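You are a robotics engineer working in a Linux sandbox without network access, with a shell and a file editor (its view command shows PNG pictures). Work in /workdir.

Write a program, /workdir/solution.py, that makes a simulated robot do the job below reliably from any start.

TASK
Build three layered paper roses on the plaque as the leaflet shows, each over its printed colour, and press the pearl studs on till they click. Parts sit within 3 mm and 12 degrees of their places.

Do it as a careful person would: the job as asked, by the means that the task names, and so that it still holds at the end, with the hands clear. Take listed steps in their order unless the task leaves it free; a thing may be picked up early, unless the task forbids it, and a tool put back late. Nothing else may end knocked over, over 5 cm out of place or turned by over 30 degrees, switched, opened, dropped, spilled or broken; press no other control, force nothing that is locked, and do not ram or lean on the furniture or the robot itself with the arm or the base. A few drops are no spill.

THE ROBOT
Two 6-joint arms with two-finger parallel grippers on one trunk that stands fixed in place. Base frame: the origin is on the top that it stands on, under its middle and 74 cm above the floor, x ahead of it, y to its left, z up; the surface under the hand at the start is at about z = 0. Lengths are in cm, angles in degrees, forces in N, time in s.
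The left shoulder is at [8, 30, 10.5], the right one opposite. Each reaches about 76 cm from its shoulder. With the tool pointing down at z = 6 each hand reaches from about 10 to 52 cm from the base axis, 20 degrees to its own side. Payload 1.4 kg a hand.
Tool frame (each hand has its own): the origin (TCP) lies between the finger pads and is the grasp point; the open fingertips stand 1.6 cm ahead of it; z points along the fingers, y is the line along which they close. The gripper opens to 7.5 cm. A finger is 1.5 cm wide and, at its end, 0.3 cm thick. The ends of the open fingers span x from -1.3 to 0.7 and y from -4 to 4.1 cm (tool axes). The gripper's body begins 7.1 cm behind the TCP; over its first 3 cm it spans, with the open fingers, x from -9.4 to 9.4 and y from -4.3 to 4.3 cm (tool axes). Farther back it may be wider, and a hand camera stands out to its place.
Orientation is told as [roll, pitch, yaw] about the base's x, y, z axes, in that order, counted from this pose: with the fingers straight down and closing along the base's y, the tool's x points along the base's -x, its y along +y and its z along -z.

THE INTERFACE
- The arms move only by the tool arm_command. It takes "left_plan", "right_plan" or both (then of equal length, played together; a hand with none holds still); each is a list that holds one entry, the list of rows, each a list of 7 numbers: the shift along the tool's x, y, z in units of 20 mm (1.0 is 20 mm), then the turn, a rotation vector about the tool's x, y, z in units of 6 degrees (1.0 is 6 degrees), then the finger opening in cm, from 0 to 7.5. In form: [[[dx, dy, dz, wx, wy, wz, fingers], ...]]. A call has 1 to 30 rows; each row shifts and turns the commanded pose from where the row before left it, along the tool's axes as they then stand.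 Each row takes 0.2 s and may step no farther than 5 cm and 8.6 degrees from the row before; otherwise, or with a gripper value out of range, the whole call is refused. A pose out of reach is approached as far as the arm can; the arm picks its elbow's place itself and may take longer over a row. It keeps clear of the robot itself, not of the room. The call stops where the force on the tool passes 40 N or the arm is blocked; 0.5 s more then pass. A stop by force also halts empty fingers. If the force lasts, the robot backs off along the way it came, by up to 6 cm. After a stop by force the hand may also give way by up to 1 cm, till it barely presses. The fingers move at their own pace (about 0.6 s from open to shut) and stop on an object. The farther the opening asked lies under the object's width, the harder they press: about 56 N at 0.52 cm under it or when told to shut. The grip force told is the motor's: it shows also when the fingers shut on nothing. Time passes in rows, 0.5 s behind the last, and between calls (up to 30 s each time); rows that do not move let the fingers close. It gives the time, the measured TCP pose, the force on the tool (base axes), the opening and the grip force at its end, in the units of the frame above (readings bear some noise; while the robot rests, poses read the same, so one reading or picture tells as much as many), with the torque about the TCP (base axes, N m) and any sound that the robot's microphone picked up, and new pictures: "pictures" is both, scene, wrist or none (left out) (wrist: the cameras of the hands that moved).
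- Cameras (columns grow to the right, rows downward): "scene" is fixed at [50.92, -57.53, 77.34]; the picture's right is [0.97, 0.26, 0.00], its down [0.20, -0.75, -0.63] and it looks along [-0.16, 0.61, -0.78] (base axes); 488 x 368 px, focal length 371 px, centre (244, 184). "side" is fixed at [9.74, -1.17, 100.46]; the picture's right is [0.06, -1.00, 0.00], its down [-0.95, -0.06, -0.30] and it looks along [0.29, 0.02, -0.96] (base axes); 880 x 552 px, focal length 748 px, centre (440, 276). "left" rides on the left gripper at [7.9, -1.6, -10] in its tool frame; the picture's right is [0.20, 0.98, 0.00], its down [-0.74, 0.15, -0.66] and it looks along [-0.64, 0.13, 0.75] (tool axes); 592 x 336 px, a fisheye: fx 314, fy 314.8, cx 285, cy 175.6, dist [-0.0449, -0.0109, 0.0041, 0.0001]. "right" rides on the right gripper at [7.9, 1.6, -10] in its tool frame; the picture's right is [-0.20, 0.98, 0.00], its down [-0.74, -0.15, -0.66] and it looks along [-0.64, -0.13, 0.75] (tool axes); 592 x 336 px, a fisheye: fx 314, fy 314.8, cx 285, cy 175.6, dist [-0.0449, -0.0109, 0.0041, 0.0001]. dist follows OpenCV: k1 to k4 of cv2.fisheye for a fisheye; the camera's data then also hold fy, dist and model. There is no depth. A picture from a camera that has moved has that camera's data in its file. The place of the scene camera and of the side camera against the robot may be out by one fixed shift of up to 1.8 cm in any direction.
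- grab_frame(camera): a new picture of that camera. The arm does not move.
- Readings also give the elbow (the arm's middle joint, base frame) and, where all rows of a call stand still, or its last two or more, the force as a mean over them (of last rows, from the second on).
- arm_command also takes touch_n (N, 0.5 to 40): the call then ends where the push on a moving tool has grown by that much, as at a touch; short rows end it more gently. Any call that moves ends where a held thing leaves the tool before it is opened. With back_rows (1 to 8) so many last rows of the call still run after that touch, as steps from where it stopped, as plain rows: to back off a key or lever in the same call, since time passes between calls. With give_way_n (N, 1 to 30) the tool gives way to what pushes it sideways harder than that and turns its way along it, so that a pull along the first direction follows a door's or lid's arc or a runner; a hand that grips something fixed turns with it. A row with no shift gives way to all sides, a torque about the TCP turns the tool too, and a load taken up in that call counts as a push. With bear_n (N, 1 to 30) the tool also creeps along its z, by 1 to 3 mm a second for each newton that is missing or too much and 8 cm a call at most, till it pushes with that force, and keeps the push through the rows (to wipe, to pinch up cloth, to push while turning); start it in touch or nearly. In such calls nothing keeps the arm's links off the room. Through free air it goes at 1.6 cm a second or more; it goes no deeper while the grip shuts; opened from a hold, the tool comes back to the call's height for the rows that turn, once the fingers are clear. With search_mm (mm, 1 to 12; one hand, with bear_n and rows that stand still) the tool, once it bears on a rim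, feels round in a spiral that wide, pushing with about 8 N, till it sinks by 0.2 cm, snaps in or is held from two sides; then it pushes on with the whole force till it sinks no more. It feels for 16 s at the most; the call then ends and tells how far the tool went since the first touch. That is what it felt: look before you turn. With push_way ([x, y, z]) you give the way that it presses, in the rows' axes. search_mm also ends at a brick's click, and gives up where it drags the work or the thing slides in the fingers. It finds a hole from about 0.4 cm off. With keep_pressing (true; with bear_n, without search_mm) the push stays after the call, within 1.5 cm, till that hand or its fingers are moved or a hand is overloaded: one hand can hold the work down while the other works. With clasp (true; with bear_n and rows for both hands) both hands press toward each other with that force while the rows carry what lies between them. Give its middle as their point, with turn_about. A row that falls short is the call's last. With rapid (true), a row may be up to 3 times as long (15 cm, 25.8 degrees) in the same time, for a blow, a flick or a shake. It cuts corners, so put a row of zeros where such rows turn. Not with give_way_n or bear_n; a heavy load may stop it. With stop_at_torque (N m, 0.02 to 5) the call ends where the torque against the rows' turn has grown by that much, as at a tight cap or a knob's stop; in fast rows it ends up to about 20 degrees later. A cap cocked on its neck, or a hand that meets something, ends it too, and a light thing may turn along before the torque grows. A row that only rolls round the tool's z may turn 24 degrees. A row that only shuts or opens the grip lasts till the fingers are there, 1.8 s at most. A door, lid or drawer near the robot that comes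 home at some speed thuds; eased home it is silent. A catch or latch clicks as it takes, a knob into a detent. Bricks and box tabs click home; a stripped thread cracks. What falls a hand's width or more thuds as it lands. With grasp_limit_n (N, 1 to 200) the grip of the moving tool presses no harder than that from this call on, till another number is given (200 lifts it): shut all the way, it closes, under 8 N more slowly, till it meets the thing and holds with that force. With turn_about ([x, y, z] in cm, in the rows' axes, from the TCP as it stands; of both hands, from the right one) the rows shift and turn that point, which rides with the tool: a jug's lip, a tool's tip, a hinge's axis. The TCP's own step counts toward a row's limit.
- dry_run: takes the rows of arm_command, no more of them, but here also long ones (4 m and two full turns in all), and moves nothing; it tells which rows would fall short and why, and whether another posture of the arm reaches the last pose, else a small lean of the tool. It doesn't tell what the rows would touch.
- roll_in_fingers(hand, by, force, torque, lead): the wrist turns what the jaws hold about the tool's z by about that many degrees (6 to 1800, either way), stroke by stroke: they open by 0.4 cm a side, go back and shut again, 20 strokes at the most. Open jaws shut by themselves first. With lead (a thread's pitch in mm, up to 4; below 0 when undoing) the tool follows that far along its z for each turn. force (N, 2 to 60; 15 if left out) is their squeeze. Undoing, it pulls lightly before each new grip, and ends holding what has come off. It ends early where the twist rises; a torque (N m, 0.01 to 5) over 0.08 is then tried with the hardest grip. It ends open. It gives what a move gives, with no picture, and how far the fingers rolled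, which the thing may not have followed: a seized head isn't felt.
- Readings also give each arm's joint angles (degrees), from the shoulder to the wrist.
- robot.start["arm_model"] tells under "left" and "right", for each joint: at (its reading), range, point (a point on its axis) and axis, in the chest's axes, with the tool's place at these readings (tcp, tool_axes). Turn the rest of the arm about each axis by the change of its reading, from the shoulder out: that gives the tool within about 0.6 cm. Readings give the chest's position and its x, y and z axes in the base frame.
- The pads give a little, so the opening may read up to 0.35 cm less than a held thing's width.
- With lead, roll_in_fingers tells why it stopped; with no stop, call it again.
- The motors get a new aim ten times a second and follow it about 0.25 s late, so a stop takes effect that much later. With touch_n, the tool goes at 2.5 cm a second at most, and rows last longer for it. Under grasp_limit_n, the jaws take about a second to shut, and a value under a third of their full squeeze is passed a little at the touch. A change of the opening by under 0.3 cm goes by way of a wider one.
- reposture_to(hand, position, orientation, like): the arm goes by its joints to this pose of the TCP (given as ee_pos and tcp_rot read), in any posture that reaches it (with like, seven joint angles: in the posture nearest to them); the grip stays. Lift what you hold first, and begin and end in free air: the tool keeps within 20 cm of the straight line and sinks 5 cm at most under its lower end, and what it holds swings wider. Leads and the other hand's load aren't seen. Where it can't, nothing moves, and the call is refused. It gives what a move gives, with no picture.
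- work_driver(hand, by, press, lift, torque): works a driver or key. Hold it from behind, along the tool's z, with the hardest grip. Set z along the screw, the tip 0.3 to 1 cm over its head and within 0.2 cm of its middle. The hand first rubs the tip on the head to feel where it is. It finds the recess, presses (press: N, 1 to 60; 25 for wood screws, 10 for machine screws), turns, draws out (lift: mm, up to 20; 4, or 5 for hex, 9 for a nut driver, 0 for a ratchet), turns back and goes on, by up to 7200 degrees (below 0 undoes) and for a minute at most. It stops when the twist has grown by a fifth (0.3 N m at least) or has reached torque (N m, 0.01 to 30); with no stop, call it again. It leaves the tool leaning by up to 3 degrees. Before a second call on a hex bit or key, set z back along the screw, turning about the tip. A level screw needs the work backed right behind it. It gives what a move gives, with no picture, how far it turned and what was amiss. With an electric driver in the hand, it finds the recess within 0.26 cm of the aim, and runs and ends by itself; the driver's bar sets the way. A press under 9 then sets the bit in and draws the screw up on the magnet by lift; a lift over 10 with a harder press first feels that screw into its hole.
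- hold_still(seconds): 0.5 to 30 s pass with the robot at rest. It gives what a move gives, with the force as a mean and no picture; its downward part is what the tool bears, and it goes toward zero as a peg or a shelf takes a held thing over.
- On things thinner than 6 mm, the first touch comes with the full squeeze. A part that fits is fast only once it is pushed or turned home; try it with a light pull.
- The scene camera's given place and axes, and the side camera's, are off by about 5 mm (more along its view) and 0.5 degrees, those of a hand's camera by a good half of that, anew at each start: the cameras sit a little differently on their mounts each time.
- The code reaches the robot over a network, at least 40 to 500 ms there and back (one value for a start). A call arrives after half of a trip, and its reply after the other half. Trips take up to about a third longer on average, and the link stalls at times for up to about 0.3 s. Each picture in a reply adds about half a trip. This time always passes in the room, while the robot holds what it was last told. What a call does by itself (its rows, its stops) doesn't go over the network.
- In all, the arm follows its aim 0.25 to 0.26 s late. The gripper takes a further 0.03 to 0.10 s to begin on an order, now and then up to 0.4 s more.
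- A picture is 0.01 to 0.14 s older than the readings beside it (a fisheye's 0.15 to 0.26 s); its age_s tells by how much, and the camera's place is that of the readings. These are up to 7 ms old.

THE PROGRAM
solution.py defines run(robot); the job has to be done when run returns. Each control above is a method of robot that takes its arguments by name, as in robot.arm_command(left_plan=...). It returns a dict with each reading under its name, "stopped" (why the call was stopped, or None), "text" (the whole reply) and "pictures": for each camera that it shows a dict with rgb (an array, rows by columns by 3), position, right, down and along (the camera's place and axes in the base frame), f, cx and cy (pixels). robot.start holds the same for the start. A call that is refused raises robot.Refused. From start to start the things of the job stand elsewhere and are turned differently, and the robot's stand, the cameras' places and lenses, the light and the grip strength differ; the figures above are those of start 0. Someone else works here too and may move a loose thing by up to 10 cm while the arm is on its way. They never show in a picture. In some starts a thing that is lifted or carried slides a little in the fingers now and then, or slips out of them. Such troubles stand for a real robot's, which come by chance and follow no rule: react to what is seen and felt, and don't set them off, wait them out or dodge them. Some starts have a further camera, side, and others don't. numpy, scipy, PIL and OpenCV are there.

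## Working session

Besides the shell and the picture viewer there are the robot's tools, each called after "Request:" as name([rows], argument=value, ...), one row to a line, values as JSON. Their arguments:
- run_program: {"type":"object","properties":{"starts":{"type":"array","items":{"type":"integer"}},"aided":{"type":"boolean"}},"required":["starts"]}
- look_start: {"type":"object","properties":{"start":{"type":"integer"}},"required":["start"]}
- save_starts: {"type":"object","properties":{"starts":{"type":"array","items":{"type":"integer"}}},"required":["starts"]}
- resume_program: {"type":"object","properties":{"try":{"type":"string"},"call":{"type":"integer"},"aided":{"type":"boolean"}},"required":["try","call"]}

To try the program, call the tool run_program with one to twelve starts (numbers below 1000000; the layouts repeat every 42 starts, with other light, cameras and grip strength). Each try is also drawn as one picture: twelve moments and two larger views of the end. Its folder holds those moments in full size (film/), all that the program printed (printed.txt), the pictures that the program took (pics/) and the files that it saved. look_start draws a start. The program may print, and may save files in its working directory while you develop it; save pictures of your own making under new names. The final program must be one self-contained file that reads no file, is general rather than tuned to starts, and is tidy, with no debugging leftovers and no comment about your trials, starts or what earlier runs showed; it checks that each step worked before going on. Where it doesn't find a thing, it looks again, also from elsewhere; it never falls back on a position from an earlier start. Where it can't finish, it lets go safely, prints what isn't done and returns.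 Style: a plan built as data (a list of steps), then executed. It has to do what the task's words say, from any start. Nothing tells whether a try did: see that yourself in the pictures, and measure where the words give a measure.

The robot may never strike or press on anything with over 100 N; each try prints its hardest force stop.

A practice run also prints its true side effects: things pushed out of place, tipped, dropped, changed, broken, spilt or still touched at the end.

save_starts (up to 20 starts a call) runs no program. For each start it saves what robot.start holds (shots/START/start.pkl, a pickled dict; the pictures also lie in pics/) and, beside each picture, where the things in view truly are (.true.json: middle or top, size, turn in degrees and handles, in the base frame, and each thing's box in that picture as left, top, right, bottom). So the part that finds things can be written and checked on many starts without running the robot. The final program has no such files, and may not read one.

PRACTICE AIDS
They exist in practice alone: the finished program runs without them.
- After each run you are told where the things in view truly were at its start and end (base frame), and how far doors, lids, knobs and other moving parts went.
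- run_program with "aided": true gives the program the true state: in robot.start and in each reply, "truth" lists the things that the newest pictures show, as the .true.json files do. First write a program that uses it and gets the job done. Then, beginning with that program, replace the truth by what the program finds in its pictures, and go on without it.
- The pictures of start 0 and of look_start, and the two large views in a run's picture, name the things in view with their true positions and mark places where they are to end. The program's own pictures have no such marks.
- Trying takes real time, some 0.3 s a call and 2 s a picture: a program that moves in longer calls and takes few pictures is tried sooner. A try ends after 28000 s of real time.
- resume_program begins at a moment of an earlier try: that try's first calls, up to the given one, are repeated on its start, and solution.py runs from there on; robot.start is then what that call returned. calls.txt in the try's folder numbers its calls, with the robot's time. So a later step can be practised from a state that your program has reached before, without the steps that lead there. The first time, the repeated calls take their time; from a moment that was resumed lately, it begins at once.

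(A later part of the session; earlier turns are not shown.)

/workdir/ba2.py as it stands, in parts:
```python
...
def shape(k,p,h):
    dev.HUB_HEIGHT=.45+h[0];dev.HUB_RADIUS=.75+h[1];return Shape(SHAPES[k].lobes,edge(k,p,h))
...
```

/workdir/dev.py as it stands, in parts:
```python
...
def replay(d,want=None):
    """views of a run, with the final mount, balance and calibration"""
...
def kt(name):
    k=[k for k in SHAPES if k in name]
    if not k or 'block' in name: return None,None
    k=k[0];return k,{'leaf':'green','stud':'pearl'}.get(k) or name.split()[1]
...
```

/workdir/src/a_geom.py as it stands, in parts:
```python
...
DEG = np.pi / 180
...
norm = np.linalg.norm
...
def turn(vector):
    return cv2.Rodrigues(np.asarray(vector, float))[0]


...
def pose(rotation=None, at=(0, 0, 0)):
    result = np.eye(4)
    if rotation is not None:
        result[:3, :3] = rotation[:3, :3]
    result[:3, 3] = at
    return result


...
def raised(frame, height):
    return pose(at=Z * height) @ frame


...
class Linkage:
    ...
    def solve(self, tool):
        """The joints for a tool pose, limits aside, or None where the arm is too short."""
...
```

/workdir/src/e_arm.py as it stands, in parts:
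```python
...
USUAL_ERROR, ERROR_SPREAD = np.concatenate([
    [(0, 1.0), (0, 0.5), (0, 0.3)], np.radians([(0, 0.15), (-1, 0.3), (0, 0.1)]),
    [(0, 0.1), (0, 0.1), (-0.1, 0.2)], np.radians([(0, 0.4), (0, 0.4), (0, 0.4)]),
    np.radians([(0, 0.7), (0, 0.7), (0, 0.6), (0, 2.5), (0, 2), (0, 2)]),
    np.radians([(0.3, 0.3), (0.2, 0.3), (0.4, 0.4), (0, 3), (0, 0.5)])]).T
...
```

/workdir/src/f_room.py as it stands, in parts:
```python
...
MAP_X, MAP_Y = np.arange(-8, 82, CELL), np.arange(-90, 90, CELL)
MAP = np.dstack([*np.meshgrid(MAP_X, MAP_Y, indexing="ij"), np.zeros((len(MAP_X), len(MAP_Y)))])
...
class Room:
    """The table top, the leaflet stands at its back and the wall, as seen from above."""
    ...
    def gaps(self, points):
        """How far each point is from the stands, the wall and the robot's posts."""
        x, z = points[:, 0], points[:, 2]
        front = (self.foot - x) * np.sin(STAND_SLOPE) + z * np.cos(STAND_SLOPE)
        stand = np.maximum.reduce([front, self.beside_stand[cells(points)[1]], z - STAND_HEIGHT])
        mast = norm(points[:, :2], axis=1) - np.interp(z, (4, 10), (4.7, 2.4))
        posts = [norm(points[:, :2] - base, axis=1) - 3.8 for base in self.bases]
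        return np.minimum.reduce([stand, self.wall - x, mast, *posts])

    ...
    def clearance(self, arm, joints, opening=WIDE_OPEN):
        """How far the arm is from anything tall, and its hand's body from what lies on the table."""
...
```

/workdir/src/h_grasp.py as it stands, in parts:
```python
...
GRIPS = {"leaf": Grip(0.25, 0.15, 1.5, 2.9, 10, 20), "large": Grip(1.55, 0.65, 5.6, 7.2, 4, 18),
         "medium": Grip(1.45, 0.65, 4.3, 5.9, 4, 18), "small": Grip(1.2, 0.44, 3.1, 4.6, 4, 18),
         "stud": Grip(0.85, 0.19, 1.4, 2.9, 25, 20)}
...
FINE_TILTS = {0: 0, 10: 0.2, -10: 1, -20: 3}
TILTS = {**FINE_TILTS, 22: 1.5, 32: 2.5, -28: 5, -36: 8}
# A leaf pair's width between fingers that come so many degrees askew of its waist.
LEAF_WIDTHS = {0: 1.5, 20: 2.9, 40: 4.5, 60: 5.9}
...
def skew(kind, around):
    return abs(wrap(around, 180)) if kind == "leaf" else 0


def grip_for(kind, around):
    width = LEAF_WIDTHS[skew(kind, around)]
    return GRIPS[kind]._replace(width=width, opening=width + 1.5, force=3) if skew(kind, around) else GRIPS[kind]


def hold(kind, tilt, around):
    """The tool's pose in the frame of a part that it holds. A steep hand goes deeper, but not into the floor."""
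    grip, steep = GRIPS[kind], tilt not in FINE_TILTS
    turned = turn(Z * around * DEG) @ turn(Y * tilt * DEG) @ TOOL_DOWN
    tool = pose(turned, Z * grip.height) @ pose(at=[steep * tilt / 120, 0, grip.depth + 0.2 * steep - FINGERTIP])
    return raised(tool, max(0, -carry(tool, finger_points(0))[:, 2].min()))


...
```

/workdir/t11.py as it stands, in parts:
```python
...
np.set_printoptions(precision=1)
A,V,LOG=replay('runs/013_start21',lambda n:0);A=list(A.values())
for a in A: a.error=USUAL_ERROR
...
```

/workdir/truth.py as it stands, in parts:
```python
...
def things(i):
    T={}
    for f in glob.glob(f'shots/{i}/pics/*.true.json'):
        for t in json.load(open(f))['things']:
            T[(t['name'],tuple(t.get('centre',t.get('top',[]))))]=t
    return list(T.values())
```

```bash
cd /workdir && cat dev.py truth.py && cat > t28.py <<'E'
from dev import *
from truth import things
np.set_printoptions(precision=1)
A,V,LOG=replay('runs/013_start21',lambda n:0);A=list(A.values())
for a in A: a.error=USUAL_ERROR
room=Room.__new__(Room);room.foot=55;room.wall=74;room.beside_stand=np.full(len(MAP_Y),30.);room.bases=[a.linkage.base for a in A];room.trays=[];room.cluttered=np.zeros(MAP.shape[:2],bool)
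print(A[0].linkage.limits/DEG)
for i in (1,9,35,36,26,28,13,10):
  for t in things(i):
    k,c=kt(t['name'])
    if not k: continue
    p=np.array(t['centre']);a=min(A,key=lambda a:norm(p[:2]-a.linkage.base));r=norm(p[:2]-a.linkage.base)
    if r>12: continue
    F=pose(turn(Z*t['yaw']*DEG),[*p[:2],0])
    print(i,k,p,'r %.1f'%r)
    for tilt in (0,10,22,32):
        o=[]
        for ar in range(0,360,GRIPS[k].step):
            if skew(k,ar) not in LEAF_WIDTHS: continue
            T=F@hold(k,tilt,ar);j=a.solve(raised(T,1),4*DEG)
            if j is not None: o.append('%d:%.1f'%(j[5]/DEG,room.clearance(a,j,grip_for(k,ar).opening)))
        print('   ',tilt,' '.join(o))
E
python3 t28.py
```

```text
import glob,pickle,json,sys,os,time
for f in sorted(glob.glob('src/*.py')): exec(compile(open(f).read(),f,'exec'))
from mont import mont
np.set_printoptions(precision=3,suppress=True,linewidth=200)
def looks(d):
    LOG,s=pickle.load(open(d+'/log.pkl','rb'))
    L=[l for l in LOG if 'look' in l]
    for l in L: l['pic']=l['look']['pictures'][l['arm']]
    return L,s
def readpose(r,n): return pose(Rotation.from_euler('xyz',r[n+'_tcp_rot'],degrees=True).as_matrix()@TOOL_DOWN,r[n+'_ee_pos'])
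def crop(rgb,x0,y0,x1,y1,s,gamma=1,grid=0,pts=()):
    im=(255*(rgb[y0:y1,x0:x1,::-1]/255.)**gamma).astype(np.uint8)
    im=cv2.resize(im,None,fx=s,fy=s,interpolation=cv2.INTER_CUBIC)
    if grid:
        for x in range(-(-x0//grid)*grid,x1,grid):
            for y in range(-(-y0//grid)*grid,y1,grid):
                cv2.drawMarker(im,(int((x-x0+.5)*s),int((y-y0+.5)*s)),(0,0,255),0,5)
                cv2.putText(im,str(y),(0,int((y-y0+.5)*s)),0,.35,(255,0,0))
            cv2.putText(im,str(x),(int((x-x0+.5)*s)-10,10),0,.35,(255,0,0))
    for P,col in pts:
        for p in np.reshape(P,(-1,2)):
            if np.isfinite(p).all() and abs(p).max()<3000: cv2.circle(im,(int(((p[0]-x0+.5)*s-.5)*16),int(((p[1]-y0+.5)*s-.5)*16)),16 if s>1.5 else 8,col,-1,cv2.LINE_AA,4)
    return im
class Rb: pass
def replay(d,want=None):
    """views of a run, with the final mount, balance and calibration"""
    LOG,s=pickle.load(open(d+'/log.pkl','rb'));rb=Rb();rb.start=s;A={n:Arm(rb,n) for n in ('left','right')};V=[]
    A['left'].partner,A['right'].partner=A['right'],A['left']
    for l in LOG:
        if 'frame' in l: a=A[l['arm']];a.mount,a.balance,a.error=l['mount'],l['balance'],l['error'] if len(l['error'])>20 else np.r_[l['error'][6:9],np.zeros(9),l['error'][:6],np.zeros(5)]
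    for i,l in enumerate(LOG):
        if 'left_ee_pos' in l['r']: last=l['r']
        if 'joints' in l and (want is None or want(i+1)):
            a=A[l['arm']];a.partner.note(last);v=View(l['r']['pictures'][a.name]);v.joints,v.width,v.partner_joints=l['joints'],l['width'],a.partner.joints;a.develop(v);v.log=l;v.arm=a;v.n=i+1;v.truth=l['r'].get('truth',[]);V.append(v)
    return A,V,LOG
def plaque_of(V):
    for v in V[12:]+V:
        f=find_plaque(v,spot_plaque(v,dict.fromkeys(PINS,0)),PINS,scatter(2,.07,.1),(12,8,4,2))
        if f: P=v.frame@f[0];return pose(turn(Z*heading(P)),[*P[:2,3],PLAQUE_TOP])
def kt(name):
    k=[k for k in SHAPES if k in name]
    if not k or 'block' in name: return None,None
    k=k[0];return k,{'leaf':'green','stud':'pearl'}.get(k) or name.split()[1]
def tile(v,k,t,F,size=220,zoom=.6):
    px=v.lens.pixels(carry(F,SHAPES[k].corners));c=(px.min(0)+px.max(0))/2;s=int(np.ptp(px,axis=0).max()*zoom)+4;c=np.round(c)
    im=cv2.resize(cv2.getRectSubPix(np.clip(255*(v.rgb/255)**.7,0,255).astype(np.uint8)[...,::-1].copy(),(2*s+1,2*s+1),tuple(c)),(size,size),interpolation=cv2.INTER_CUBIC)
    w,n=SHAPES[k].outline(px);_,e,_,_=match_outline(v,SHAPES[k],t,F,2)
    h=find_hole(v,F) if k!='stud' else None
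    for P,col in ((w@px,(255,0,0)),(e,(0,0,255)),(v.lens.pixels(carry(F,[Z*HUB_HEIGHT])),(255,255,0)),([] if h is None else [h],(0,0,255))):
        for p in P: cv2.circle(im,tuple(int(x) for x in ((p-c+s+.5)*size/(2*s+1)-.5)*16),10,col,-1,cv2.LINE_AA,4)
    return im
import json,glob
def things(i):
    T={}
    for f in glob.glob(f'shots/{i}/pics/*.true.json'):
        for t in json.load(open(f))['things']:
            T[(t['name'],tuple(t.get('centre',t.get('top',[]))))]=t
    return list(T.values())
[[-173.  -88.    2.  -88.  -88. -118.]
 [ 148.  118.  175.   88.   88.  118.]]
1 leaf [15.4 31.1  0.4] r 9.5
    0 90:-0.5 113:-2.5 -95:-0.9 -76:0.4 -59:0.9 -44:1.1 -29:-1.8 -15:-4.7 -1:-4.8 40:0.3 55:1.1 72:0.5
    10 71:-0.3 87:-2.4 113:-5.2 -74:-0.9 -60:0.4 -47:1.7 -35:0.2 -23:-1.9 -12:-3.3 -1:-2.9 32:-0.4 44:1.8 57:0.7
    22 53:-0.5 61:-2.4 65:-4.7 -55:-0.9 -46:0.9 -37:1.3 -28:0.1 -19:-0.8 -10:-1.0 -1:-0.4 25:-0.2 35:1.0 44:1.4
    32 41:-0.1 44:-2.4 38:-5.2 -42:-0.8 -37:1.4 -30:1.0 -23:0.8 -15:0.9 -8:1.3 0:1.9 21:0.8 28:0.9 35:1.3
1 large [12.3 21.3  0.8] r 10.7
    0 -103:0.0 -84:1.5 -68:2.0 -53:2.5 -39:0.4 -26:-2.2 -13:-4.1 0:-3.6 12:-4.0 25:-1.9 38:0.7 52:2.4 67:1.9 84:1.3 102:-0.3
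    10 -103:-2.4 -84:-0.1 -69:1.4 -55:2.2 -43:2.1 -32:0.2 -21:-1.5 -10:-2.2 0:-1.7 10:-2.2 21:-1.3 31:0.4 43:2.4 55:2.2 68:1.3 83:-0.3 102:-2.8
    22 89:-5.8 -90:-5.4 -75:-2.3 -64:0.1 -54:1.5 -44:2.6 -35:1.8 -26:0.7 -17:0.2 -8:0.2 0:0.7 8:0.1 16:0.2 25:0.8 34:1.9 44:2.5 53:1.3 64:-0.2 75:-2.5
    32 51:-5.1 -51:-4.8 -54:-2.4 -50:-0.1 -43:1.7 -36:2.4 -29:2.0 -21:1.9 -14:2.1 -7:2.4 0:2.9 6:2.4 13:2.0 21:1.9 28:2.1 36:2.5 43:1.6 50:-0.3 54:-2.7
9 leaf [14.  34.8  0.4] r 9.3
    0 -99:-1.2 -79:0.2 -62:0.6 -46:1.4 -4:-5.3 9:-5.7 23:-3.3 37:-0.4 52:1.2 68:0.5 86:-0.3
    10 -76:-1.4 -62:0.0 -49:1.3 -37:0.6 -3:-3.3 7:-3.5 19:-2.9 30:-0.9 42:1.3 54:0.9 67:-0.3 -95:-3.5
    22 -55:-1.4 -47:0.4 -38:1.5 -29:0.2 -2:-0.7 6:-0.9 15:-1.1 24:-0.5 33:0.6 42:1.7 50:-0.2 -62:-3.8
    32 -42:-1.4 -37:1.0 -30:0.9 -23:0.7 -2:1.6 5:1.4 12:0.9 19:0.7 26:0.7 33:1.1 39:-0.1 -28:-5.4 -42:-3.6
35 leaf [13.1 36.9  0.4] r 9.9
    0 -90:-0.1 -71:0.9 -55:1.5 -39:0.5 2:-4.5 16:-4.4 31:-1.6 45:1.3 61:1.3 78:0.8 98:-0.5 -112:-2.2
    10 -71:0.1 -57:1.2 -44:2.1 -32:-0.0 2:-2.5 13:-2.9 25:-1.5 37:0.6 49:2.1 62:0.8 77:-0.5 -113:-5.0 -88:-2.0
    22 -54:-0.1 -44:1.8 -34:1.4 -25:0.2 2:-0.0 11:-0.6 20:-0.4 29:0.5 38:1.7 48:1.3 57:-0.6 -70:-4.4 -63:-2.1
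    32 -42:0.2 -35:1.7 -28:1.3 -20:1.2 1:2.3 9:1.7 16:1.3 24:1.2 31:1.4 38:1.8 44:-0.5 -43:-5.0 -46:-2.1
36 large [15.7 28.9  1.3] r 9.8
    0 -113:-2.2 -92:-0.3 -75:0.7 -60:1.1 -46:1.5 -33:-1.1 -20:-3.7 -7:-5.2 5:-5.0 17:-4.1 30:-1.6 43:1.0 57:1.2 72:0.8 89:-0.1 108:-1.8
    10 -112:-4.7 -89:-2.0 -73:-0.2 -60:0.8 -48:1.6 -37:0.7 -26:-1.3 -16:-2.8 -6:-3.1 4:-3.0 14:-3.0 24:-1.6 35:0.3 46:1.8 58:1.0 71:0.0 86:-1.7 107:-4.2
    22 -72:-4.2 -64:-2.2 -56:-0.3 -47:1.0 -38:1.6 -30:0.4 -21:-0.5 -13:-0.9 -4:-0.6 3:-0.5 11:-0.9 19:-0.6 28:0.3 36:1.4 45:1.1 54:-0.1 62:-1.7 70:-3.9
    32 -45:-4.7 -47:-2.1 -43:-0.1 -38:1.2 -31:1.3 -24:1.0 -17:0.9 -10:1.2 -4:1.7 2:1.8 9:1.3 16:1.0 23:1.0 30:1.2 36:1.5 42:0.2 47:-1.8 46:-4.2
36 small [ 13.1 -25.5   0.6] r 8.4
    0 -98:-2.2 -80:-0.9 -64:-0.5 -51:0.2 -38:-0.2 -25:-2.7 -13:-5.3 -1:-5.3 10:-6.3 22:-3.6 34:-1.1 47:0.5 61:-0.3 76:-0.7 93:-1.8
    10 -87:-4.0 -73:-2.3 -61:-1.1 -50:0.0 -40:0.9 -30:-1.1 -20:-3.0 -10:-4.4 -1:-3.9 8:-4.5 18:-3.7 27:-1.8 37:0.1 47:0.5 58:-0.7 70:-1.6 83:-3.5
    22 -54:-4.3 -51:-2.4 -45:-0.8 -38:0.9 -31:-0.1 -23:-1.2 -16:-2.0 -8:-2.1 0:-1.6 6:-2.0 14:-2.1 21:-1.6 29:-0.6 36:0.7 43:-0.1 49:-1.8 53:-3.4
    32 28:-5.1 -24:-5.2 -36:-4.2 -38:-2.3 -35:-0.2 -30:0.2 -25:-0.2 -19:-0.4 -13:-0.2 -6:0.1 0:0.7 5:0.3 11:-0.1 17:-0.4 23:-0.3 29:0.0 34:0.6 37:-1.5 37:-3.6
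26 small [ 15.7 -27.4   0.6] r 10.0
    0 -105:-1.2 -86:0.4 -70:1.1 -55:1.7 -41:0.7 -28:-1.9 -15:-4.3 -2:-4.5 10:-4.9 22:-3.1 36:-0.5 49:2.1 64:1.4 79:1.0 97:-0.3
    10 95:-2.2 -103:-3.5 -84:-1.2 -69:0.5 -56:1.5 -44:2.1 -33:0.2 -22:-1.7 -12:-2.8 -1:-2.5 8:-2.9 18:-2.3 29:-0.7 40:1.3 51:2.0 64:0.9 77:-0.3
    22 67:-2.4 76:-4.7 -71:-3.4 -62:-1.1 -53:0.5 -44:2.2 -35:1.4 -26:0.3 -18:-0.4 -9:-0.5 -1:-0.0 6:-0.4 15:-0.5 23:-0.0 32:0.9 40:2.1 49:1.2 58:-0.4
    32 49:-2.3 45:-5.0 -49:-3.6 -47:-1.2 -42:0.9 -35:1.8 -29:1.4 -22:1.3 -15:1.4 -8:1.7 -1:2.3 5:2.0 12:1.5 19:1.3 26:1.3 33:1.6 40:1.8 45:-0.3
28 small [ 10.7 -41.    0.6] r 12.0
    0 -79:2.9 -63:3.4 -48:2.7 -34:0.1 -21:-2.2 -7:-3.0 5:-3.0 18:-2.2 32:0.0 46:2.7 60:3.4 76:2.9 94:1.9 113:-0.3 -97:1.8
    10 -66:3.0 -52:4.1 -40:2.3 -28:0.5 -17:-0.8 -6:-0.9 4:-0.9 15:-0.8 26:0.5 38:2.3 50:4.2 63:3.0 78:1.8 96:-0.4 -99:-0.4 -81:1.8
    22 -53:3.4 -42:3.6 -33:2.5 -23:1.7 -14:1.4 -5:1.7 3:1.7 12:1.4 21:1.7 31:2.4 40:3.5 51:3.4 62:1.8 75:-0.4 91:-3.4 -95:-3.5 -77:-0.4 -64:1.8
    32 -43:3.9 -35:3.4 -27:3.2 -19:3.2 -12:3.5 -4:4.0 2:4.0 10:3.5 17:3.2 25:3.2 33:3.4 42:3.9 50:1.8 59:-0.4 66:-3.4 -60:-0.5 -52:1.8
13 small [ 13.  -20.3   0.6] r 12.0
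    0 -38:1.1 -24:-1.4 -10:-3.0 2:-2.6 15:-2.8 29:-0.9 42:1.6 57:3.7 72:3.1 89:2.4 109:0.6 -102:1.0 -83:2.6 -67:3.2 -52:3.7
    10 -31:1.2 -20:-0.4 -9:-1.0 2:-0.6 13:-1.0 24:-0.1 35:1.5 47:3.5 60:3.4 74:2.4 91:0.7 113:-2.1 -105:-1.5 -85:1.0 -69:2.6 -55:3.7 -43:3.1
    22 -25:1.9 -16:1.4 -7:1.5 1:1.9 10:1.4 19:1.5 29:2.1 38:3.1 49:4.1 59:2.4 72:0.6 87:-2.2 113:-5.9 -102:-4.8 -81:-1.5 -67:1.0 -56:2.7 -45:4.0 -35:2.9
    32 -21:3.2 -13:3.4 -5:3.8 1:4.2 9:3.7 16:3.3 24:3.2 32:1.5 40:3.2 48:2.6 57:0.6 65:-2.0 68:-5.5 -68:-4.8 -62:-1.5 -54:1.0 -45:3.1 -37:3.6 -29:3.3
13 stud [ 16.4 -31.9   0.7] r 10.6
    0 -53:2.4 -38:0.2 -23:-2.6 -9:-4.4 5:-4.3 19:-3.3 33:-0.5 49:2.4 65:1.8 83:1.3 104:-0.4 -110:-1.1 -89:0.9 -70:1.7
    10 -44:2.2 -31:0.0 -19:-1.8 -7:-2.3 4:-2.1 15:-2.1 27:-0.5 40:1.6 53:2.4 67:1.2 84:-0.5 106:-3.2 -89:-1.0 -72:0.9 -57:2.1
    22 -35:1.7 -25:0.6 -15:0.1 -6:0.3 3:0.4 12:0.1 22:0.4 32:1.4 42:2.7 52:1.4 63:-0.4 75:-2.9 -79:-3.8 -66:-1.1 -55:0.9 -45:2.8
    32 -28:1.9 -20:1.9 -13:2.1 -5:2.6 2:2.8 10:2.3 18:1.9 26:1.9 34:2.2 42:1.9 49:-0.5 52:-3.2 -52:-4.0 -50:-1.1 -44:1.2 -36:2.3
10 medium [ 13.5 -38.3   0.8] r 11.2
    0 32:-0.4 46:2.3 60:2.6 76:2.2 94:1.1 -94:1.2 -77:2.2 -61:2.7 -47:2.0 -33:-0.6 -19:-3.0 -6:-3.7 6:-3.8 19:-2.8
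    10 26:-0.1 38:1.7 50:3.3 63:2.2 77:1.0 94:-1.0 -95:-0.8 -78:1.2 -63:2.3 -50:3.5 -38:1.5 -27:-0.3 -16:-1.6 -5:-1.6 5:-1.7 15:-1.5
    22 21:0.9 30:1.7 40:2.9 50:2.6 60:1.0 72:-1.1 86:-4.0 -87:-3.6 -72:-0.9 -61:1.1 -50:2.7 -41:2.8 -31:1.6 -22:0.8 -13:0.5 -4:0.8 4:0.8 12:0.5
    32 17:2.4 25:2.4 33:2.7 41:3.1 48:1.0 55:-1.1 60:-3.7 -60:-3.4 -56:-0.8 -49:1.2 -41:3.1 -33:2.6 -26:2.4 -18:2.4 -11:2.7 -4:3.2 3:3.1 10:2.6
10 small [ 14.6 -21.7   0.6] r 12.0
    0 59:3.6 74:3.0 92:2.2 111:0.3 -100:1.3 -81:2.8 -65:3.2 -50:3.4 -36:0.8 -22:-1.7 -9:-3.0 3:-2.8 17:-2.7 30:-0.6 44:1.9
    10 49:3.7 62:3.3 76:2.3 93:0.4 -102:-1.2 -83:1.2 -68:2.7 -54:3.8 -42:2.8 -30:0.9 -18:-0.5 -7:-1.0 3:-0.7 14:-0.9 25:0.0 37:1.7
    22 40:3.2 50:3.8 61:2.2 73:0.3 89:-2.6 -99:-4.3 -80:-1.1 -66:1.3 -54:2.9 -44:3.9 -34:2.7 -24:1.8 -15:1.4 -6:1.5 2:1.8 11:1.4 20:1.5 30:2.2
    32 33:3.3 41:3.7 50:2.4 58:0.3 66:-2.4 68:-5.8 -68:-4.4 -62:-1.2 -53:1.2 -45:3.3 -36:3.5 -28:3.2 -20:3.2 -12:3.4 -5:3.8 2:4.2 9:3.6 17:3.3 25:3.2
```

```bash
cd /workdir && sed -i 's/norm(points\[:, :2\] - base, axis=1) - 3.8 for base/norm(points[:, :2] - base, axis=1) - 3.2 for base/' src/f_room.py && sed -i 's/-28: 5, -36: 8}/-28: 5, -36: 8, -42: 12}/' src/h_grasp.py && (python3 t11.py 0 > tmp/a.txt & python3 t11.py 1 > tmp/b.txt; wait; cat tmp/a.txt tmp/b.txt)
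```

```text
12 le* r57 t-28 w5.9 c11 n9
40 16 19.103048086166382
19 la* r61 t-42 w5.6 c10 n4
42 15 17.334948778152466
```

```bash
cd /workdir && grep -n "3.2 for base" src/f_room.py && grep -n "^TILTS" src/h_grasp.py && cat src/*.py devlog.py > solution.py && python3 -c "import solution"
```

```text
119:        posts = [norm(points[:, :2] - base, axis=1) - 3.2 for base in self.bases]
13:TILTS = {**FINE_TILTS, 22: 1.5, 32: 2.5, -28: 5, -36: 8, -42: 12}
```

Request:
run_program(starts=[1,3,12,19,20,36], aided=true)

```text
start 1: the program ran to its end; ended at 1013 s after 891 calls; force stops 0; side effects: none; picture: runs/023_start1/film.png
truly, at the start (base frame, cm): rose plaque middle [19.5, -0.4, 2.0], turned -42.0 degrees; paper leaf pair middle [15.4, 31.1, 0.4], turned 124.0 degrees; large pink petal layer middle [32.8, 29.6, 1.2], turned -90.0 degrees; medium pink petal layer middle [20.8, -17.6, 1.2], turned -171.0 degrees; small pink petal layer middle [12.0, -19.1, 0.6], turned -49.0 degrees; paper leaf pair middle [34.2, 38.9, 0.4], turned -171.0 degrees; large yellow petal layer middle [53.5, 31.4, 0.8], turned 179.0 degrees; medium yellow petal layer middle [31.2, -23.8, 1.2], turned 94.0 degrees; small yellow petal layer middle [39.6, -28.3, 1.0], turned 105.0 degrees; paper leaf pair middle [40.7, 27.8, 0.8], turned -135.0 degrees; large purple petal layer middle [12.3, 21.3, 0.8], turned 109.0 degrees; medium purple petal layer middle [37.2, -4.1, 0.8], turned 105.0 degrees; small purple petal layer middle [41.6, -39.9, 0.6], turned -117.0 degrees; pearl stud middle [28.1, -42.5, 0.7], turned -114.0 degrees; pearl stud middle [42.9, -5.7, 0.7], turned -130.0 degrees; pearl stud middle [40.4, 1.1, 0.7], turned 50.0 degrees
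truly, at the end (base frame, cm): rose plaque middle [19.5, -0.4, 2.0], turned -42.0 degrees; paper leaf pair middle [12.9, 31.3, 0.4], turned 40.0 degrees; large pink petal layer middle [13.4, 4.5, 2.9], turned -149.0 degrees; medium pink petal layer middle [13.4, 4.5, 3.3], turned -42.0 degrees; small pink petal layer middle [13.4, 4.5, 3.6], turned 65.0 degrees; paper leaf pair middle [13.4, 4.5, 2.0], turned 5.0 degrees; large yellow petal layer middle [20.7, 1.0, 2.9], turned 138.0 degrees; medium yellow petal layer middle [20.7, 1.0, 3.3], turned 174.0 degrees; small yellow petal layer middle [20.7, 1.0, 3.6], turned 139.0 degrees; paper leaf pair middle [20.7, 1.0, 2.0], turned 148.0 degrees; large purple petal layer middle [2.7, 24.7, 0.8], turned -28.0 degrees; medium purple petal layer middle [37.2, -4.1, 0.8], turned 105.0 degrees; small purple petal layer middle [41.6, -39.9, 0.6], turned -117.0 degrees; pearl stud middle [20.7, 1.0, 4.2], turned -22.0 degrees; pearl stud middle [13.4, 4.5, 4.2], turned -132.0 degrees; letter b block middle [23.8, 56.2, 1.6], turned -90.0 degrees
purple leaf: the left arm stopped in row 17 (left hand): the arm was blocked (arm near the robot's body); the commanded pose is now the measured one; trying again
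purple leaf: the left arm has no way there; trying again
purple leaf: the fingers missed it; trying again
purple leaf: it slipped out of the fingers; trying again
purple leaf: the left arm stopped in row 3 (left hand): the arm was blocked (arm near the robot's body); the commanded pose is now the measured one; trying again
purple leaf: no hand gets to it; trying again
purple leaf: no hand gets to it; trying again
purple leaf: no hand gets to it; trying again
purple leaf: no hand gets to it; trying again
purple leaf: no hand gets to it; trying again
purple leaf: no hand gets to it; trying again
purple leaf: no hand gets to it; trying again
Not done: mount leaf purple: it didn't get on its pin
Not done: mount large purple: the part below it is missing
Not done: mount medium purple: the part below it is missing
Not done: mount small purple: the part below it is missing
Not done: mount stud purple: the part below it is missing
END (10, ['leaf pink 0.04 -8'])
cpu 138 pics 210

start 3: the program ran to its end; ended at 2781 s after 1876 calls; force stops 0; side effects: none; picture: runs/023_start3/film.png
truly, at the start (base frame, cm): rose plaque middle [36.7, -4.9, 2.0], turned -92.0 degrees; paper leaf pair middle [19.5, 31.1, 0.4], turned -55.0 degrees; large pink petal layer middle [33.1, 14.1, 1.2], turned 107.0 degrees; medium pink petal layer middle [35.7, -45.4, 0.8], turned -153.0 degrees; small pink petal layer middle [29.1, -34.0, 1.0], turned -82.0 degrees; paper leaf pair middle [59.2, 30.3, 0.4], turned -125.0 degrees; large yellow petal layer middle [39.3, 27.7, 1.2], turned 100.0 degrees; medium yellow petal layer middle [21.9, -41.1, 0.9], turned -115.0 degrees; small yellow petal layer middle [49.0, -25.4, 1.0], turned -70.0 degrees; paper leaf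 pair middle [50.3, 15.8, 0.8], turned 62.0 degrees; large purple petal layer middle [15.6, 2.6, 0.8], turned 86.0 degrees; medium purple petal layer middle [19.2, -8.4, 0.8], turned -167.0 degrees; small purple petal layer middle [49.1, -8.2, 0.6], turned 33.0 degrees; pearl stud middle [65.0, -31.3, 0.7], turned 97.0 degrees; pearl stud middle [26.3, -15.9, 0.7], turned 179.0 degrees; pearl stud middle [28.3, -23.9, 1.1], turned -27.0 degrees
truly, at the end (base frame, cm): rose plaque middle [36.7, -4.9, 2.0], turned -92.0 degrees; paper leaf pair middle [36.5, 2.9, 2.0], turned -37.0 degrees; large pink petal layer middle [36.5, 2.9, 2.9], turned 161.0 degrees; medium pink petal layer middle [36.5, 2.8, 3.3], turned -164.0 degrees; small pink petal layer middle [39.6, -13.9, 2.5], turned -176.0 degrees; paper leaf pair middle [36.1, -12.7, 2.0], turned 69.0 degrees; large yellow petal layer middle [38.5, -5.0, 2.9], turned 161.0 degrees; medium yellow petal layer middle [38.5, -5.0, 3.3], turned -18.0 degrees; small yellow petal layer middle [37.9, -5.8, 4.3], turned 50.0 degrees; paper leaf pair middle [38.5, -4.9, 2.0], turned -82.0 degrees; large purple petal layer middle [36.1, -12.7, 2.9], turned 16.0 degrees; medium purple petal layer middle [36.1, -12.7, 3.3], turned -164.0 degrees; small purple petal layer middle [45.7, -7.2, 0.6], turned 151.0 degrees; pearl stud middle [65.0, -31.3, 0.7], turned 97.0 degrees; pearl stud middle [28.3, -23.9, 1.1], turned -27.0 degrees; letter b block middle [28.8, 51.2, 1.6], turned -90.0 degrees
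pink small: it slipped out of the fingers; trying again
pink small: no hand gets to it; trying again
pink small: no hand gets to it; trying again
pink small: no hand gets to it; trying again
pink small: no hand gets to it; trying again
pink small: no hand gets to it; trying again
pink small: no hand gets to it; trying again
pink small: no hand gets to it; trying again
pink small: no hand gets to it; trying again
pink small: no hand gets to it; trying again
pink small: no hand gets to it; trying again
pink small: no hand gets to it; trying again
Not done: mount small pink: it didn't get on its pin
yellow small: it slipped out of the fingers; trying again
yellow small: the left arm has no way there; trying again
Not done: mount small yellow: it isn't to be found
purple small: it slipped out of the fingers; trying again
Not done: mount small purple: it isn't to be found
Not done: mount stud pink: the part below it is missing
Not done: mount stud yellow: the part below it is missing
Not done: mount stud purple: the part below it is missing
END (10, ['leaf purple 0.07 36', 'small yellow 1.24 34'])
cpu 365 pics 491

start 12: the program ran to its end; ended at 1127 s after 960 calls; force stops 0; side effects: none; picture: runs/023_start12/film.png
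truly, at the start (base frame, cm): rose plaque middle [25.7, 15.5, 2.0], turned -92.0 degrees; paper leaf pair middle [51.1, 24.8, 0.4], turned -97.0 degrees; large pink petal layer middle [27.7, 43.2, 1.2], turned 46.0 degrees; medium pink petal layer middle [57.0, -13.8, 0.8], turned 40.0 degrees; small pink petal layer middle [15.3, -1.7, 0.6], turned 127.0 degrees; paper leaf pair middle [45.0, 35.1, 0.8], turned -20.0 degrees; large yellow petal layer middle [47.2, 44.6, 1.2], turned -70.0 degrees; medium yellow petal layer middle [6.4, -9.3, 0.8], turned 174.0 degrees; small yellow petal layer middle [43.6, 15.9, 0.6], turned 0.0 degrees; paper leaf pair middle [58.7, 52.0, 0.4], turned 110.0 degrees; large purple petal layer middle [32.8, 52.4, 1.0], turned -168.0 degrees; medium purple petal layer middle [28.4, -15.3, 1.2], turned -138.0 degrees; small purple petal layer middle [48.8, 4.4, 0.6], turned -9.0 degrees; pearl stud middle [24.0, -26.8, 0.7], turned 130.0 degrees; pearl stud middle [39.5, 5.6, 0.7], turned -62.0 degrees; pearl stud middle [37.9, 27.4, 0.7], turned 50.0 degrees
truly, at the end (base frame, cm): rose plaque middle [25.7, 15.5, 2.0], turned -92.0 degrees; paper leaf pair middle [27.5, 15.5, 2.0], turned -82.0 degrees; large pink petal layer middle [25.5, 23.4, 2.9], turned 17.0 degrees; medium pink petal layer middle [25.5, 23.3, 3.3], turned -19.0 degrees; small pink petal layer middle [25.5, 23.3, 3.6], turned 155.0 degrees; paper leaf pair middle [25.5, 23.3, 2.0], turned -37.0 degrees; large yellow petal layer middle [27.4, 15.5, 2.9], turned -128.0 degrees; medium yellow petal layer middle [27.4, 15.5, 3.3], turned -91.0 degrees; small yellow petal layer middle [27.5, 15.5, 3.6], turned 16.0 degrees; paper leaf pair middle [25.0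, 7.7, 2.0], turned -146.0 degrees; large purple petal layer middle [25.0, 7.7, 2.9], turned 89.0 degrees; medium purple petal layer middle [25.0, 7.8, 3.3], turned -91.0 degrees; small purple petal layer middle [25.0, 7.7, 3.6], turned -129.0 degrees; pearl stud middle [25.0, 7.7, 4.2], turned 157.0 degrees; pearl stud middle [25.5, 23.3, 4.2], turned -31.0 degrees; pearl stud middle [27.5, 15.5, 4.2], turned 17.0 degrees
pink medium: it isn't under the hand; trying again
END (15, ['small pink 0.07 -5'])
cpu 84 pics 213

start 19: the program ran to its end; ended at 761 s after 636 calls; force stops 0; side effects: none; picture: runs/023_start19/film.png
truly, at the start (base frame, cm): rose plaque middle [35.5, 24.7, 2.0], turned -90.0 degrees; paper leaf pair middle [32.3, 52.9, 0.8], turned -36.0 degrees; large pink petal layer middle [37.8, 44.5, 1.2], turned -36.0 degrees; medium pink petal layer middle [37.7, -11.0, 0.9], turned 17.0 degrees; small pink petal layer middle [18.9, 18.8, 0.6], turned 161.0 degrees; paper leaf pair middle [7.7, 46.1, 0.4], turned 75.0 degrees; large yellow petal layer middle [61.7, 57.2, 0.8], turned 121.0 degrees; medium yellow petal layer middle [48.6, 17.0, 0.8], turned 15.0 degrees; small yellow petal layer middle [47.7, 33.4, 0.6], turned -154.0 degrees; paper leaf pair middle [45.3, 26.0, 0.4], turned -88.0 degrees; large purple petal layer middle [20.6, 33.5, 0.8], turned 146.0 degrees; medium purple petal layer middle [58.2, -4.1, 0.8], turned 113.0 degrees; small purple petal layer middle [33.9, -17.9, 0.6], turned -171.0 degrees; pearl stud middle [51.8, 26.2, 0.7], turned -91.0 degrees; pearl stud middle [18.8, 9.2, 0.7], turned -18.0 degrees; pearl stud middle [13.0, -0.2, 0.7], turned -104.0 degrees
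truly, at the end (base frame, cm): rose plaque middle [35.5, 24.7, 2.0], turned -90.0 degrees; paper leaf pair middle [35.0, 17.0, 2.0], turned 35.0 degrees; large pink petal layer middle [35.0, 32.5, 2.9], turned -126.0 degrees; medium pink petal layer middle [35.0, 32.5, 3.3], turned -162.0 degrees; small pink petal layer middle [18.9, 18.8, 0.6], turned 161.0 degrees; paper leaf pair middle [35.1, 32.6, 2.0], turned -36.0 degrees; large yellow petal layer middle [37.2, 24.7, 2.9], turned 90.0 degrees; medium yellow petal layer middle [37.2, 24.7, 3.3], turned 54.0 degrees; small yellow petal layer middle [47.7, 33.4, 0.6], turned -154.0 degrees; paper leaf pair middle [37.3, 24.8, 2.0], turned -80.0 degrees; large purple petal layer middle [35.1, 16.9, 2.9], turned 162.0 degrees; medium purple petal layer middle [58.2, -4.1, 0.8], turned 113.0 degrees; small purple petal layer middle [33.9, -17.9, 0.6], turned -171.0 degrees; pearl stud middle [51.8, 26.2, 0.7], turned -91.0 degrees; pearl stud middle [18.8, 9.2, 0.7], turned -18.0 degrees; pearl stud middle [13.0, -0.2, 0.7], turned -104.0 degrees
arm has no way there; trying again
purple medium: the right arm has no way there; trying again
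purple medium: the right arm has no way there; trying again
purple medium: the right arm has no way there; trying again
purple medium: the right arm has no way there; trying again
purple medium: the right arm has no way there; trying again
purple medium: the right arm has no way there; trying again
purple medium: the right arm has no way there; trying again
purple medium: the right arm has no way there; trying again
purple medium: the right arm has no way there; trying again
purple medium: the right arm has no way there; trying again
Not done: mount medium purple: it didn't get on its pin
pink small: the right arm has no way there; trying again
pink small: the right arm has no way there; trying again
pink small: the right arm has no way there; trying again
pink small: the right arm has no way there; trying again
pink small: the right arm has no way there; trying again
pink small: the right arm has no way there; trying again
pink small: the right arm has no way there; trying again
pink small: the right arm has no way there; trying again
pink small: the right arm has no way there; trying again
pink small: the right arm has no way there; trying again
pink small: the right arm has no way there; trying again
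pink small: the right arm has no way there; trying again
Not done: mount small pink: it didn't get on its pin
yellow small: the right arm has no way there; trying again
yellow small: the right arm has no way there; trying again
yellow small: the right arm has no way there; trying again
yellow small: the right arm has no way there; trying again
yellow small: the right arm has no way there; trying again
yellow small: the right arm has no way there; trying again
yellow small: the right arm has no way there; trying again
yellow small: the right arm has no way there; trying again
yellow small: the right arm has no way there; trying again
yellow small: the right arm has no way there; trying again
yellow small: the right arm has no way there; trying again
yellow small: the right arm has no way there; trying again
Not done: mount small yellow: it didn't get on its pin
Not done: mount small purple: the part below it is missing
Not done: mount stud pink: the part below it is missing
Not done: mount stud yellow: the part below it is missing
Not done: mount stud purple: the part below it is missing
Not done: finish : the right arm has no way there
END (8, [])
cpu 73 pics 126

start 20: the program ran to its end; ended at 703 s after 538 calls; force stops 0; side effects: none; picture: runs/023_start20/film.png
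truly, at the start (base frame, cm): rose plaque middle [30.8, -9.5, 2.0], turned -90.0 degrees; paper leaf pair middle [17.2, -5.0, 0.4], turned 119.0 degrees; large pink petal layer middle [30.3, 21.4, 1.2], turned 15.0 degrees; medium pink petal layer middle [30.1, -30.3, 1.2], turned 0.0 degrees; paper leaf pair middle [41.5, 9.8, 0.8], turned 179.0 degrees; large yellow petal layer middle [41.5, 22.1, 1.2], turned -166.0 degrees; medium yellow petal layer middle [43.8, -35.4, 1.2], turned 112.0 degrees; small yellow petal layer middle [45.3, 1.1, 0.6], turned 103.0 degrees; paper leaf pair middle [52.4, 24.5, 0.4], turned 174.0 degrees; large purple petal layer middle [20.4, 20.7, 1.2], turned -15.0 degrees; medium purple petal layer middle [24.9, -39.5, 1.2], turned -90.0 degrees; small purple petal layer middle [15.3, -13.5, 0.6], turned 0.0 degrees; pearl stud middle [22.7, -33.6, 1.1], turned -55.0 degrees; pearl stud middle [36.8, -25.1, 0.8], turned 67.0 degrees; pearl stud middle [40.4, -7.3, 0.7], turned -107.0 degrees; letter e block middle [41.8, 37.8, 1.6], turned -79.0 degrees
truly, at the end (base frame, cm): rose plaque middle [31.0, -9.6, 2.0], turned -90.0 degrees; paper leaf pair middle [32.8, -9.7, 2.0], turned 100.0 degrees; large pink petal layer middle [30.7, -1.8, 2.9], turned 18.0 degrees; medium pink petal layer middle [30.1, -30.3, 1.2], turned 0.0 degrees; small pink petal layer middle [52.8, -40.4, 0.6], turned -10.0 degrees; large yellow petal layer middle [32.8, -9.6, 2.9], turned 163.0 degrees; medium yellow petal layer middle [43.8, -35.4, 1.2], turned 112.0 degrees; small yellow petal layer middle [45.3, 1.1, 0.6], turned 103.0 degrees; paper leaf pair middle [30.6, -17.4, 2.0], turned 35.0 degrees; large purple petal layer middle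 [20.4, 20.7, 1.2], turned -15.0 degrees; medium purple petal layer middle [24.9, -39.5, 1.2], turned -90.0 degrees; small purple petal layer middle [15.3, -13.5, 0.6], turned 0.0 degrees; pearl stud middle [22.7, -33.6, 1.1], turned -55.0 degrees; pearl stud middle [36.8, -25.1, 0.8], turned 67.0 degrees; pearl stud middle [40.4, -7.3, 0.7], turned -107.0 degrees; rose leaflet middle [59.2, -9.5, 13.3], turned -90.0 degrees
le large: the left arm has no way there; trying again
purple large: the left arm has no way there; trying again
purple large: the left arm has no way there; trying again
purple large: the left arm has no way there; trying again
purple large: the left arm has no way there; trying again
purple large: the left arm has no way there; trying again
purple large: the left arm has no way there; trying again
purple large: the left arm has no way there; trying again
Not done: mount large purple: it didn't get on its pin
pink medium: the left arm has no way there; trying again
pink medium: the left arm has no way there; trying again
pink medium: the left arm has no way there; trying again
pink medium: the left arm has no way there; trying again
pink medium: the left arm has no way there; trying again
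pink medium: the left arm has no way there; trying again
pink medium: the left arm has no way there; trying again
pink medium: the left arm has no way there; trying again
pink medium: the left arm has no way there; trying again
pink medium: the left arm has no way there; trying again
pink medium: the left arm has no way there; trying again
pink medium: the left arm has no way there; trying again
Not done: mount medium pink: it didn't get on its pin
yellow medium: the left arm has no way there; trying again
yellow medium: the left arm has no way there; trying again
yellow medium: the left arm has no way there; trying again
yellow medium: the left arm has no way there; trying again
yellow medium: the left arm has no way there; trying again
yellow medium: the left arm has no way there; trying again
yellow medium: the left arm has no way there; trying again
yellow medium: the left arm has no way there; trying again
yellow medium: the left arm has no way there; trying again
yellow medium: the left arm has no way there; trying again
yellow medium: the left arm has no way there; trying again
yellow medium: the left arm has no way there; trying again
Not done: mount medium yellow: it didn't get on its pin
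Not done: mount medium purple: the part below it is missing
Not done: mount small pink: the part below it is missing
Not done: mount small yellow: the part below it is missing
Not done: mount small purple: the part below it is missing
Not done: mount stud pink: the part below it is missing
Not done: mount stud yellow: the part below it is missing
Not done: mount stud purple: the part below it is missing
Not done: finish : the left arm has no way there
END (5, [])
cpu 73 pics 95

start 36: the program ran to its end; ended at 976 s after 1024 calls; force stops 0; side effects: none; picture: runs/023_start36/film.png
truly, at the start (base frame, cm): rose plaque middle [29.4, 5.6, 2.0], turned -25.0 degrees; paper leaf pair middle [28.9, 25.9, 0.8], turned 43.0 degrees; large pink petal layer middle [15.7, 28.9, 1.3], turned -179.0 degrees; medium pink petal layer middle [30.4, -34.1, 0.8], turned 159.0 degrees; small pink petal layer middle [13.1, -25.5, 0.6], turned -169.0 degrees; paper leaf pair middle [58.7, 33.2, 0.4], turned 2.0 degrees; large yellow petal layer middle [36.5, 37.9, 1.2], turned -87.0 degrees; medium yellow petal layer middle [44.0, -18.0, 1.2], turned -52.0 degrees; small yellow petal layer middle [19.9, -12.4, 1.1], turned -88.0 degrees; paper leaf pair middle [38.2, 26.5, 0.8], turned 3.0 degrees; large purple petal layer middle [18.6, 37.6, 1.3], turned -160.0 degrees; medium purple petal layer middle [35.9, -26.3, 1.2], turned -129.0 degrees; small purple petal layer middle [30.9, -19.3, 1.0], turned 130.0 degrees; pearl stud middle [18.9, -22.6, 1.1], turned 35.0 degrees; pearl stud middle [42.9, -8.7, 0.7], turned 38.0 degrees; pearl stud middle [34.9, -14.5, 1.1], turned -51.0 degrees
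truly, at the end (base frame, cm): rose plaque middle [29.4, 5.6, 2.0], turned -25.0 degrees; paper leaf pair middle [36.3, 1.9, 2.0], turned -81.0 degrees; large pink petal layer middle [22.2, 8.6, 2.9], turned 83.0 degrees; medium pink petal layer middle [22.2, 8.5, 3.3], turned -169.0 degrees; small pink petal layer middle [13.1, -25.5, 0.6], turned -169.0 degrees; paper leaf pair middle [22.2, 8.6, 2.0], turned -149.0 degrees; large yellow petal layer middle [30.2, 7.2, 2.9], turned 155.0 degrees; medium yellow petal layer middle [30.2, 7.2, 3.3], turned -25.0 degrees; small yellow petal layer middle [19.9, -12.4, 1.1], turned -88.0 degrees; paper leaf pair middle [30.1, 7.2, 2.0], turned -15.0 degrees; large purple petal layer middle [36.2, 1.9, 2.9], turned 155.0 degrees; medium purple petal layer middle [36.3, 1.9, 3.3], turned 118.0 degrees; small purple petal layer middle [30.9, -19.3, 1.0], turned 130.0 degrees; pearl stud middle [18.9, -22.6, 1.1], turned 35.0 degrees; pearl stud middle [42.9, -8.7, 0.7], turned 38.0 degrees; pearl stud middle [34.9, -14.5, 1.1], turned -51.0 degrees
ow the measured one; trying again
pink small: no hand gets to it; trying again
pink small: the left arm has no way there; trying again
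pink small: the left arm has no way there; trying again
pink small: the left arm has no way there; trying again
pink small: the left arm has no way there; trying again
pink small: the left arm has no way there; trying again
pink small: the left arm has no way there; trying again
pink small: the left arm has no way there; trying again
pink small: the left arm has no way there; trying again
pink small: the left arm has no way there; trying again
pink small: the left arm has no way there; trying again
pink small: the left arm has no way there; trying again
Not done: mount small pink: it didn't get on its pin
yellow small: the left arm has no way there; trying again
yellow small: the left arm has no way there; trying again
yellow small: the left arm has no way there; trying again
yellow small: the left arm has no way there; trying again
yellow small: the left arm has no way there; trying again
yellow small: the left arm has no way there; trying again
yellow small: the left arm has no way there; trying again
yellow small: the left arm has no way there; trying again
yellow small: the left arm has no way there; trying again
yellow small: the left arm has no way there; trying again
yellow small: the left arm has no way there; trying again
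yellow small: the left arm has no way there; trying again
Not done: mount small yellow: it didn't get on its pin
purple small: the left arm has no way there; trying again
purple small: the left arm has no way there; trying again
purple small: the left arm has no way there; trying again
purple small: the left arm has no way there; trying again
purple small: the left arm has no way there; trying again
purple small: the left arm has no way there; trying again
purple small: the left arm has no way there; trying again
purple small: the left arm has no way there; trying again
purple small: the left arm has no way there; trying again
purple small: the left arm has no way there; trying again
purple small: the left arm has no way there; trying again
purple small: the left arm has no way there; trying again
Not done: mount small purple: it didn't get on its pin
Not done: mount stud pink: the part below it is missing
Not done: mount stud yellow: the part below it is missing
Not done: mount stud purple: the part below it is missing
Not done: finish : the left arm has no way there
END (9, [])
cpu 112 pics 161
```

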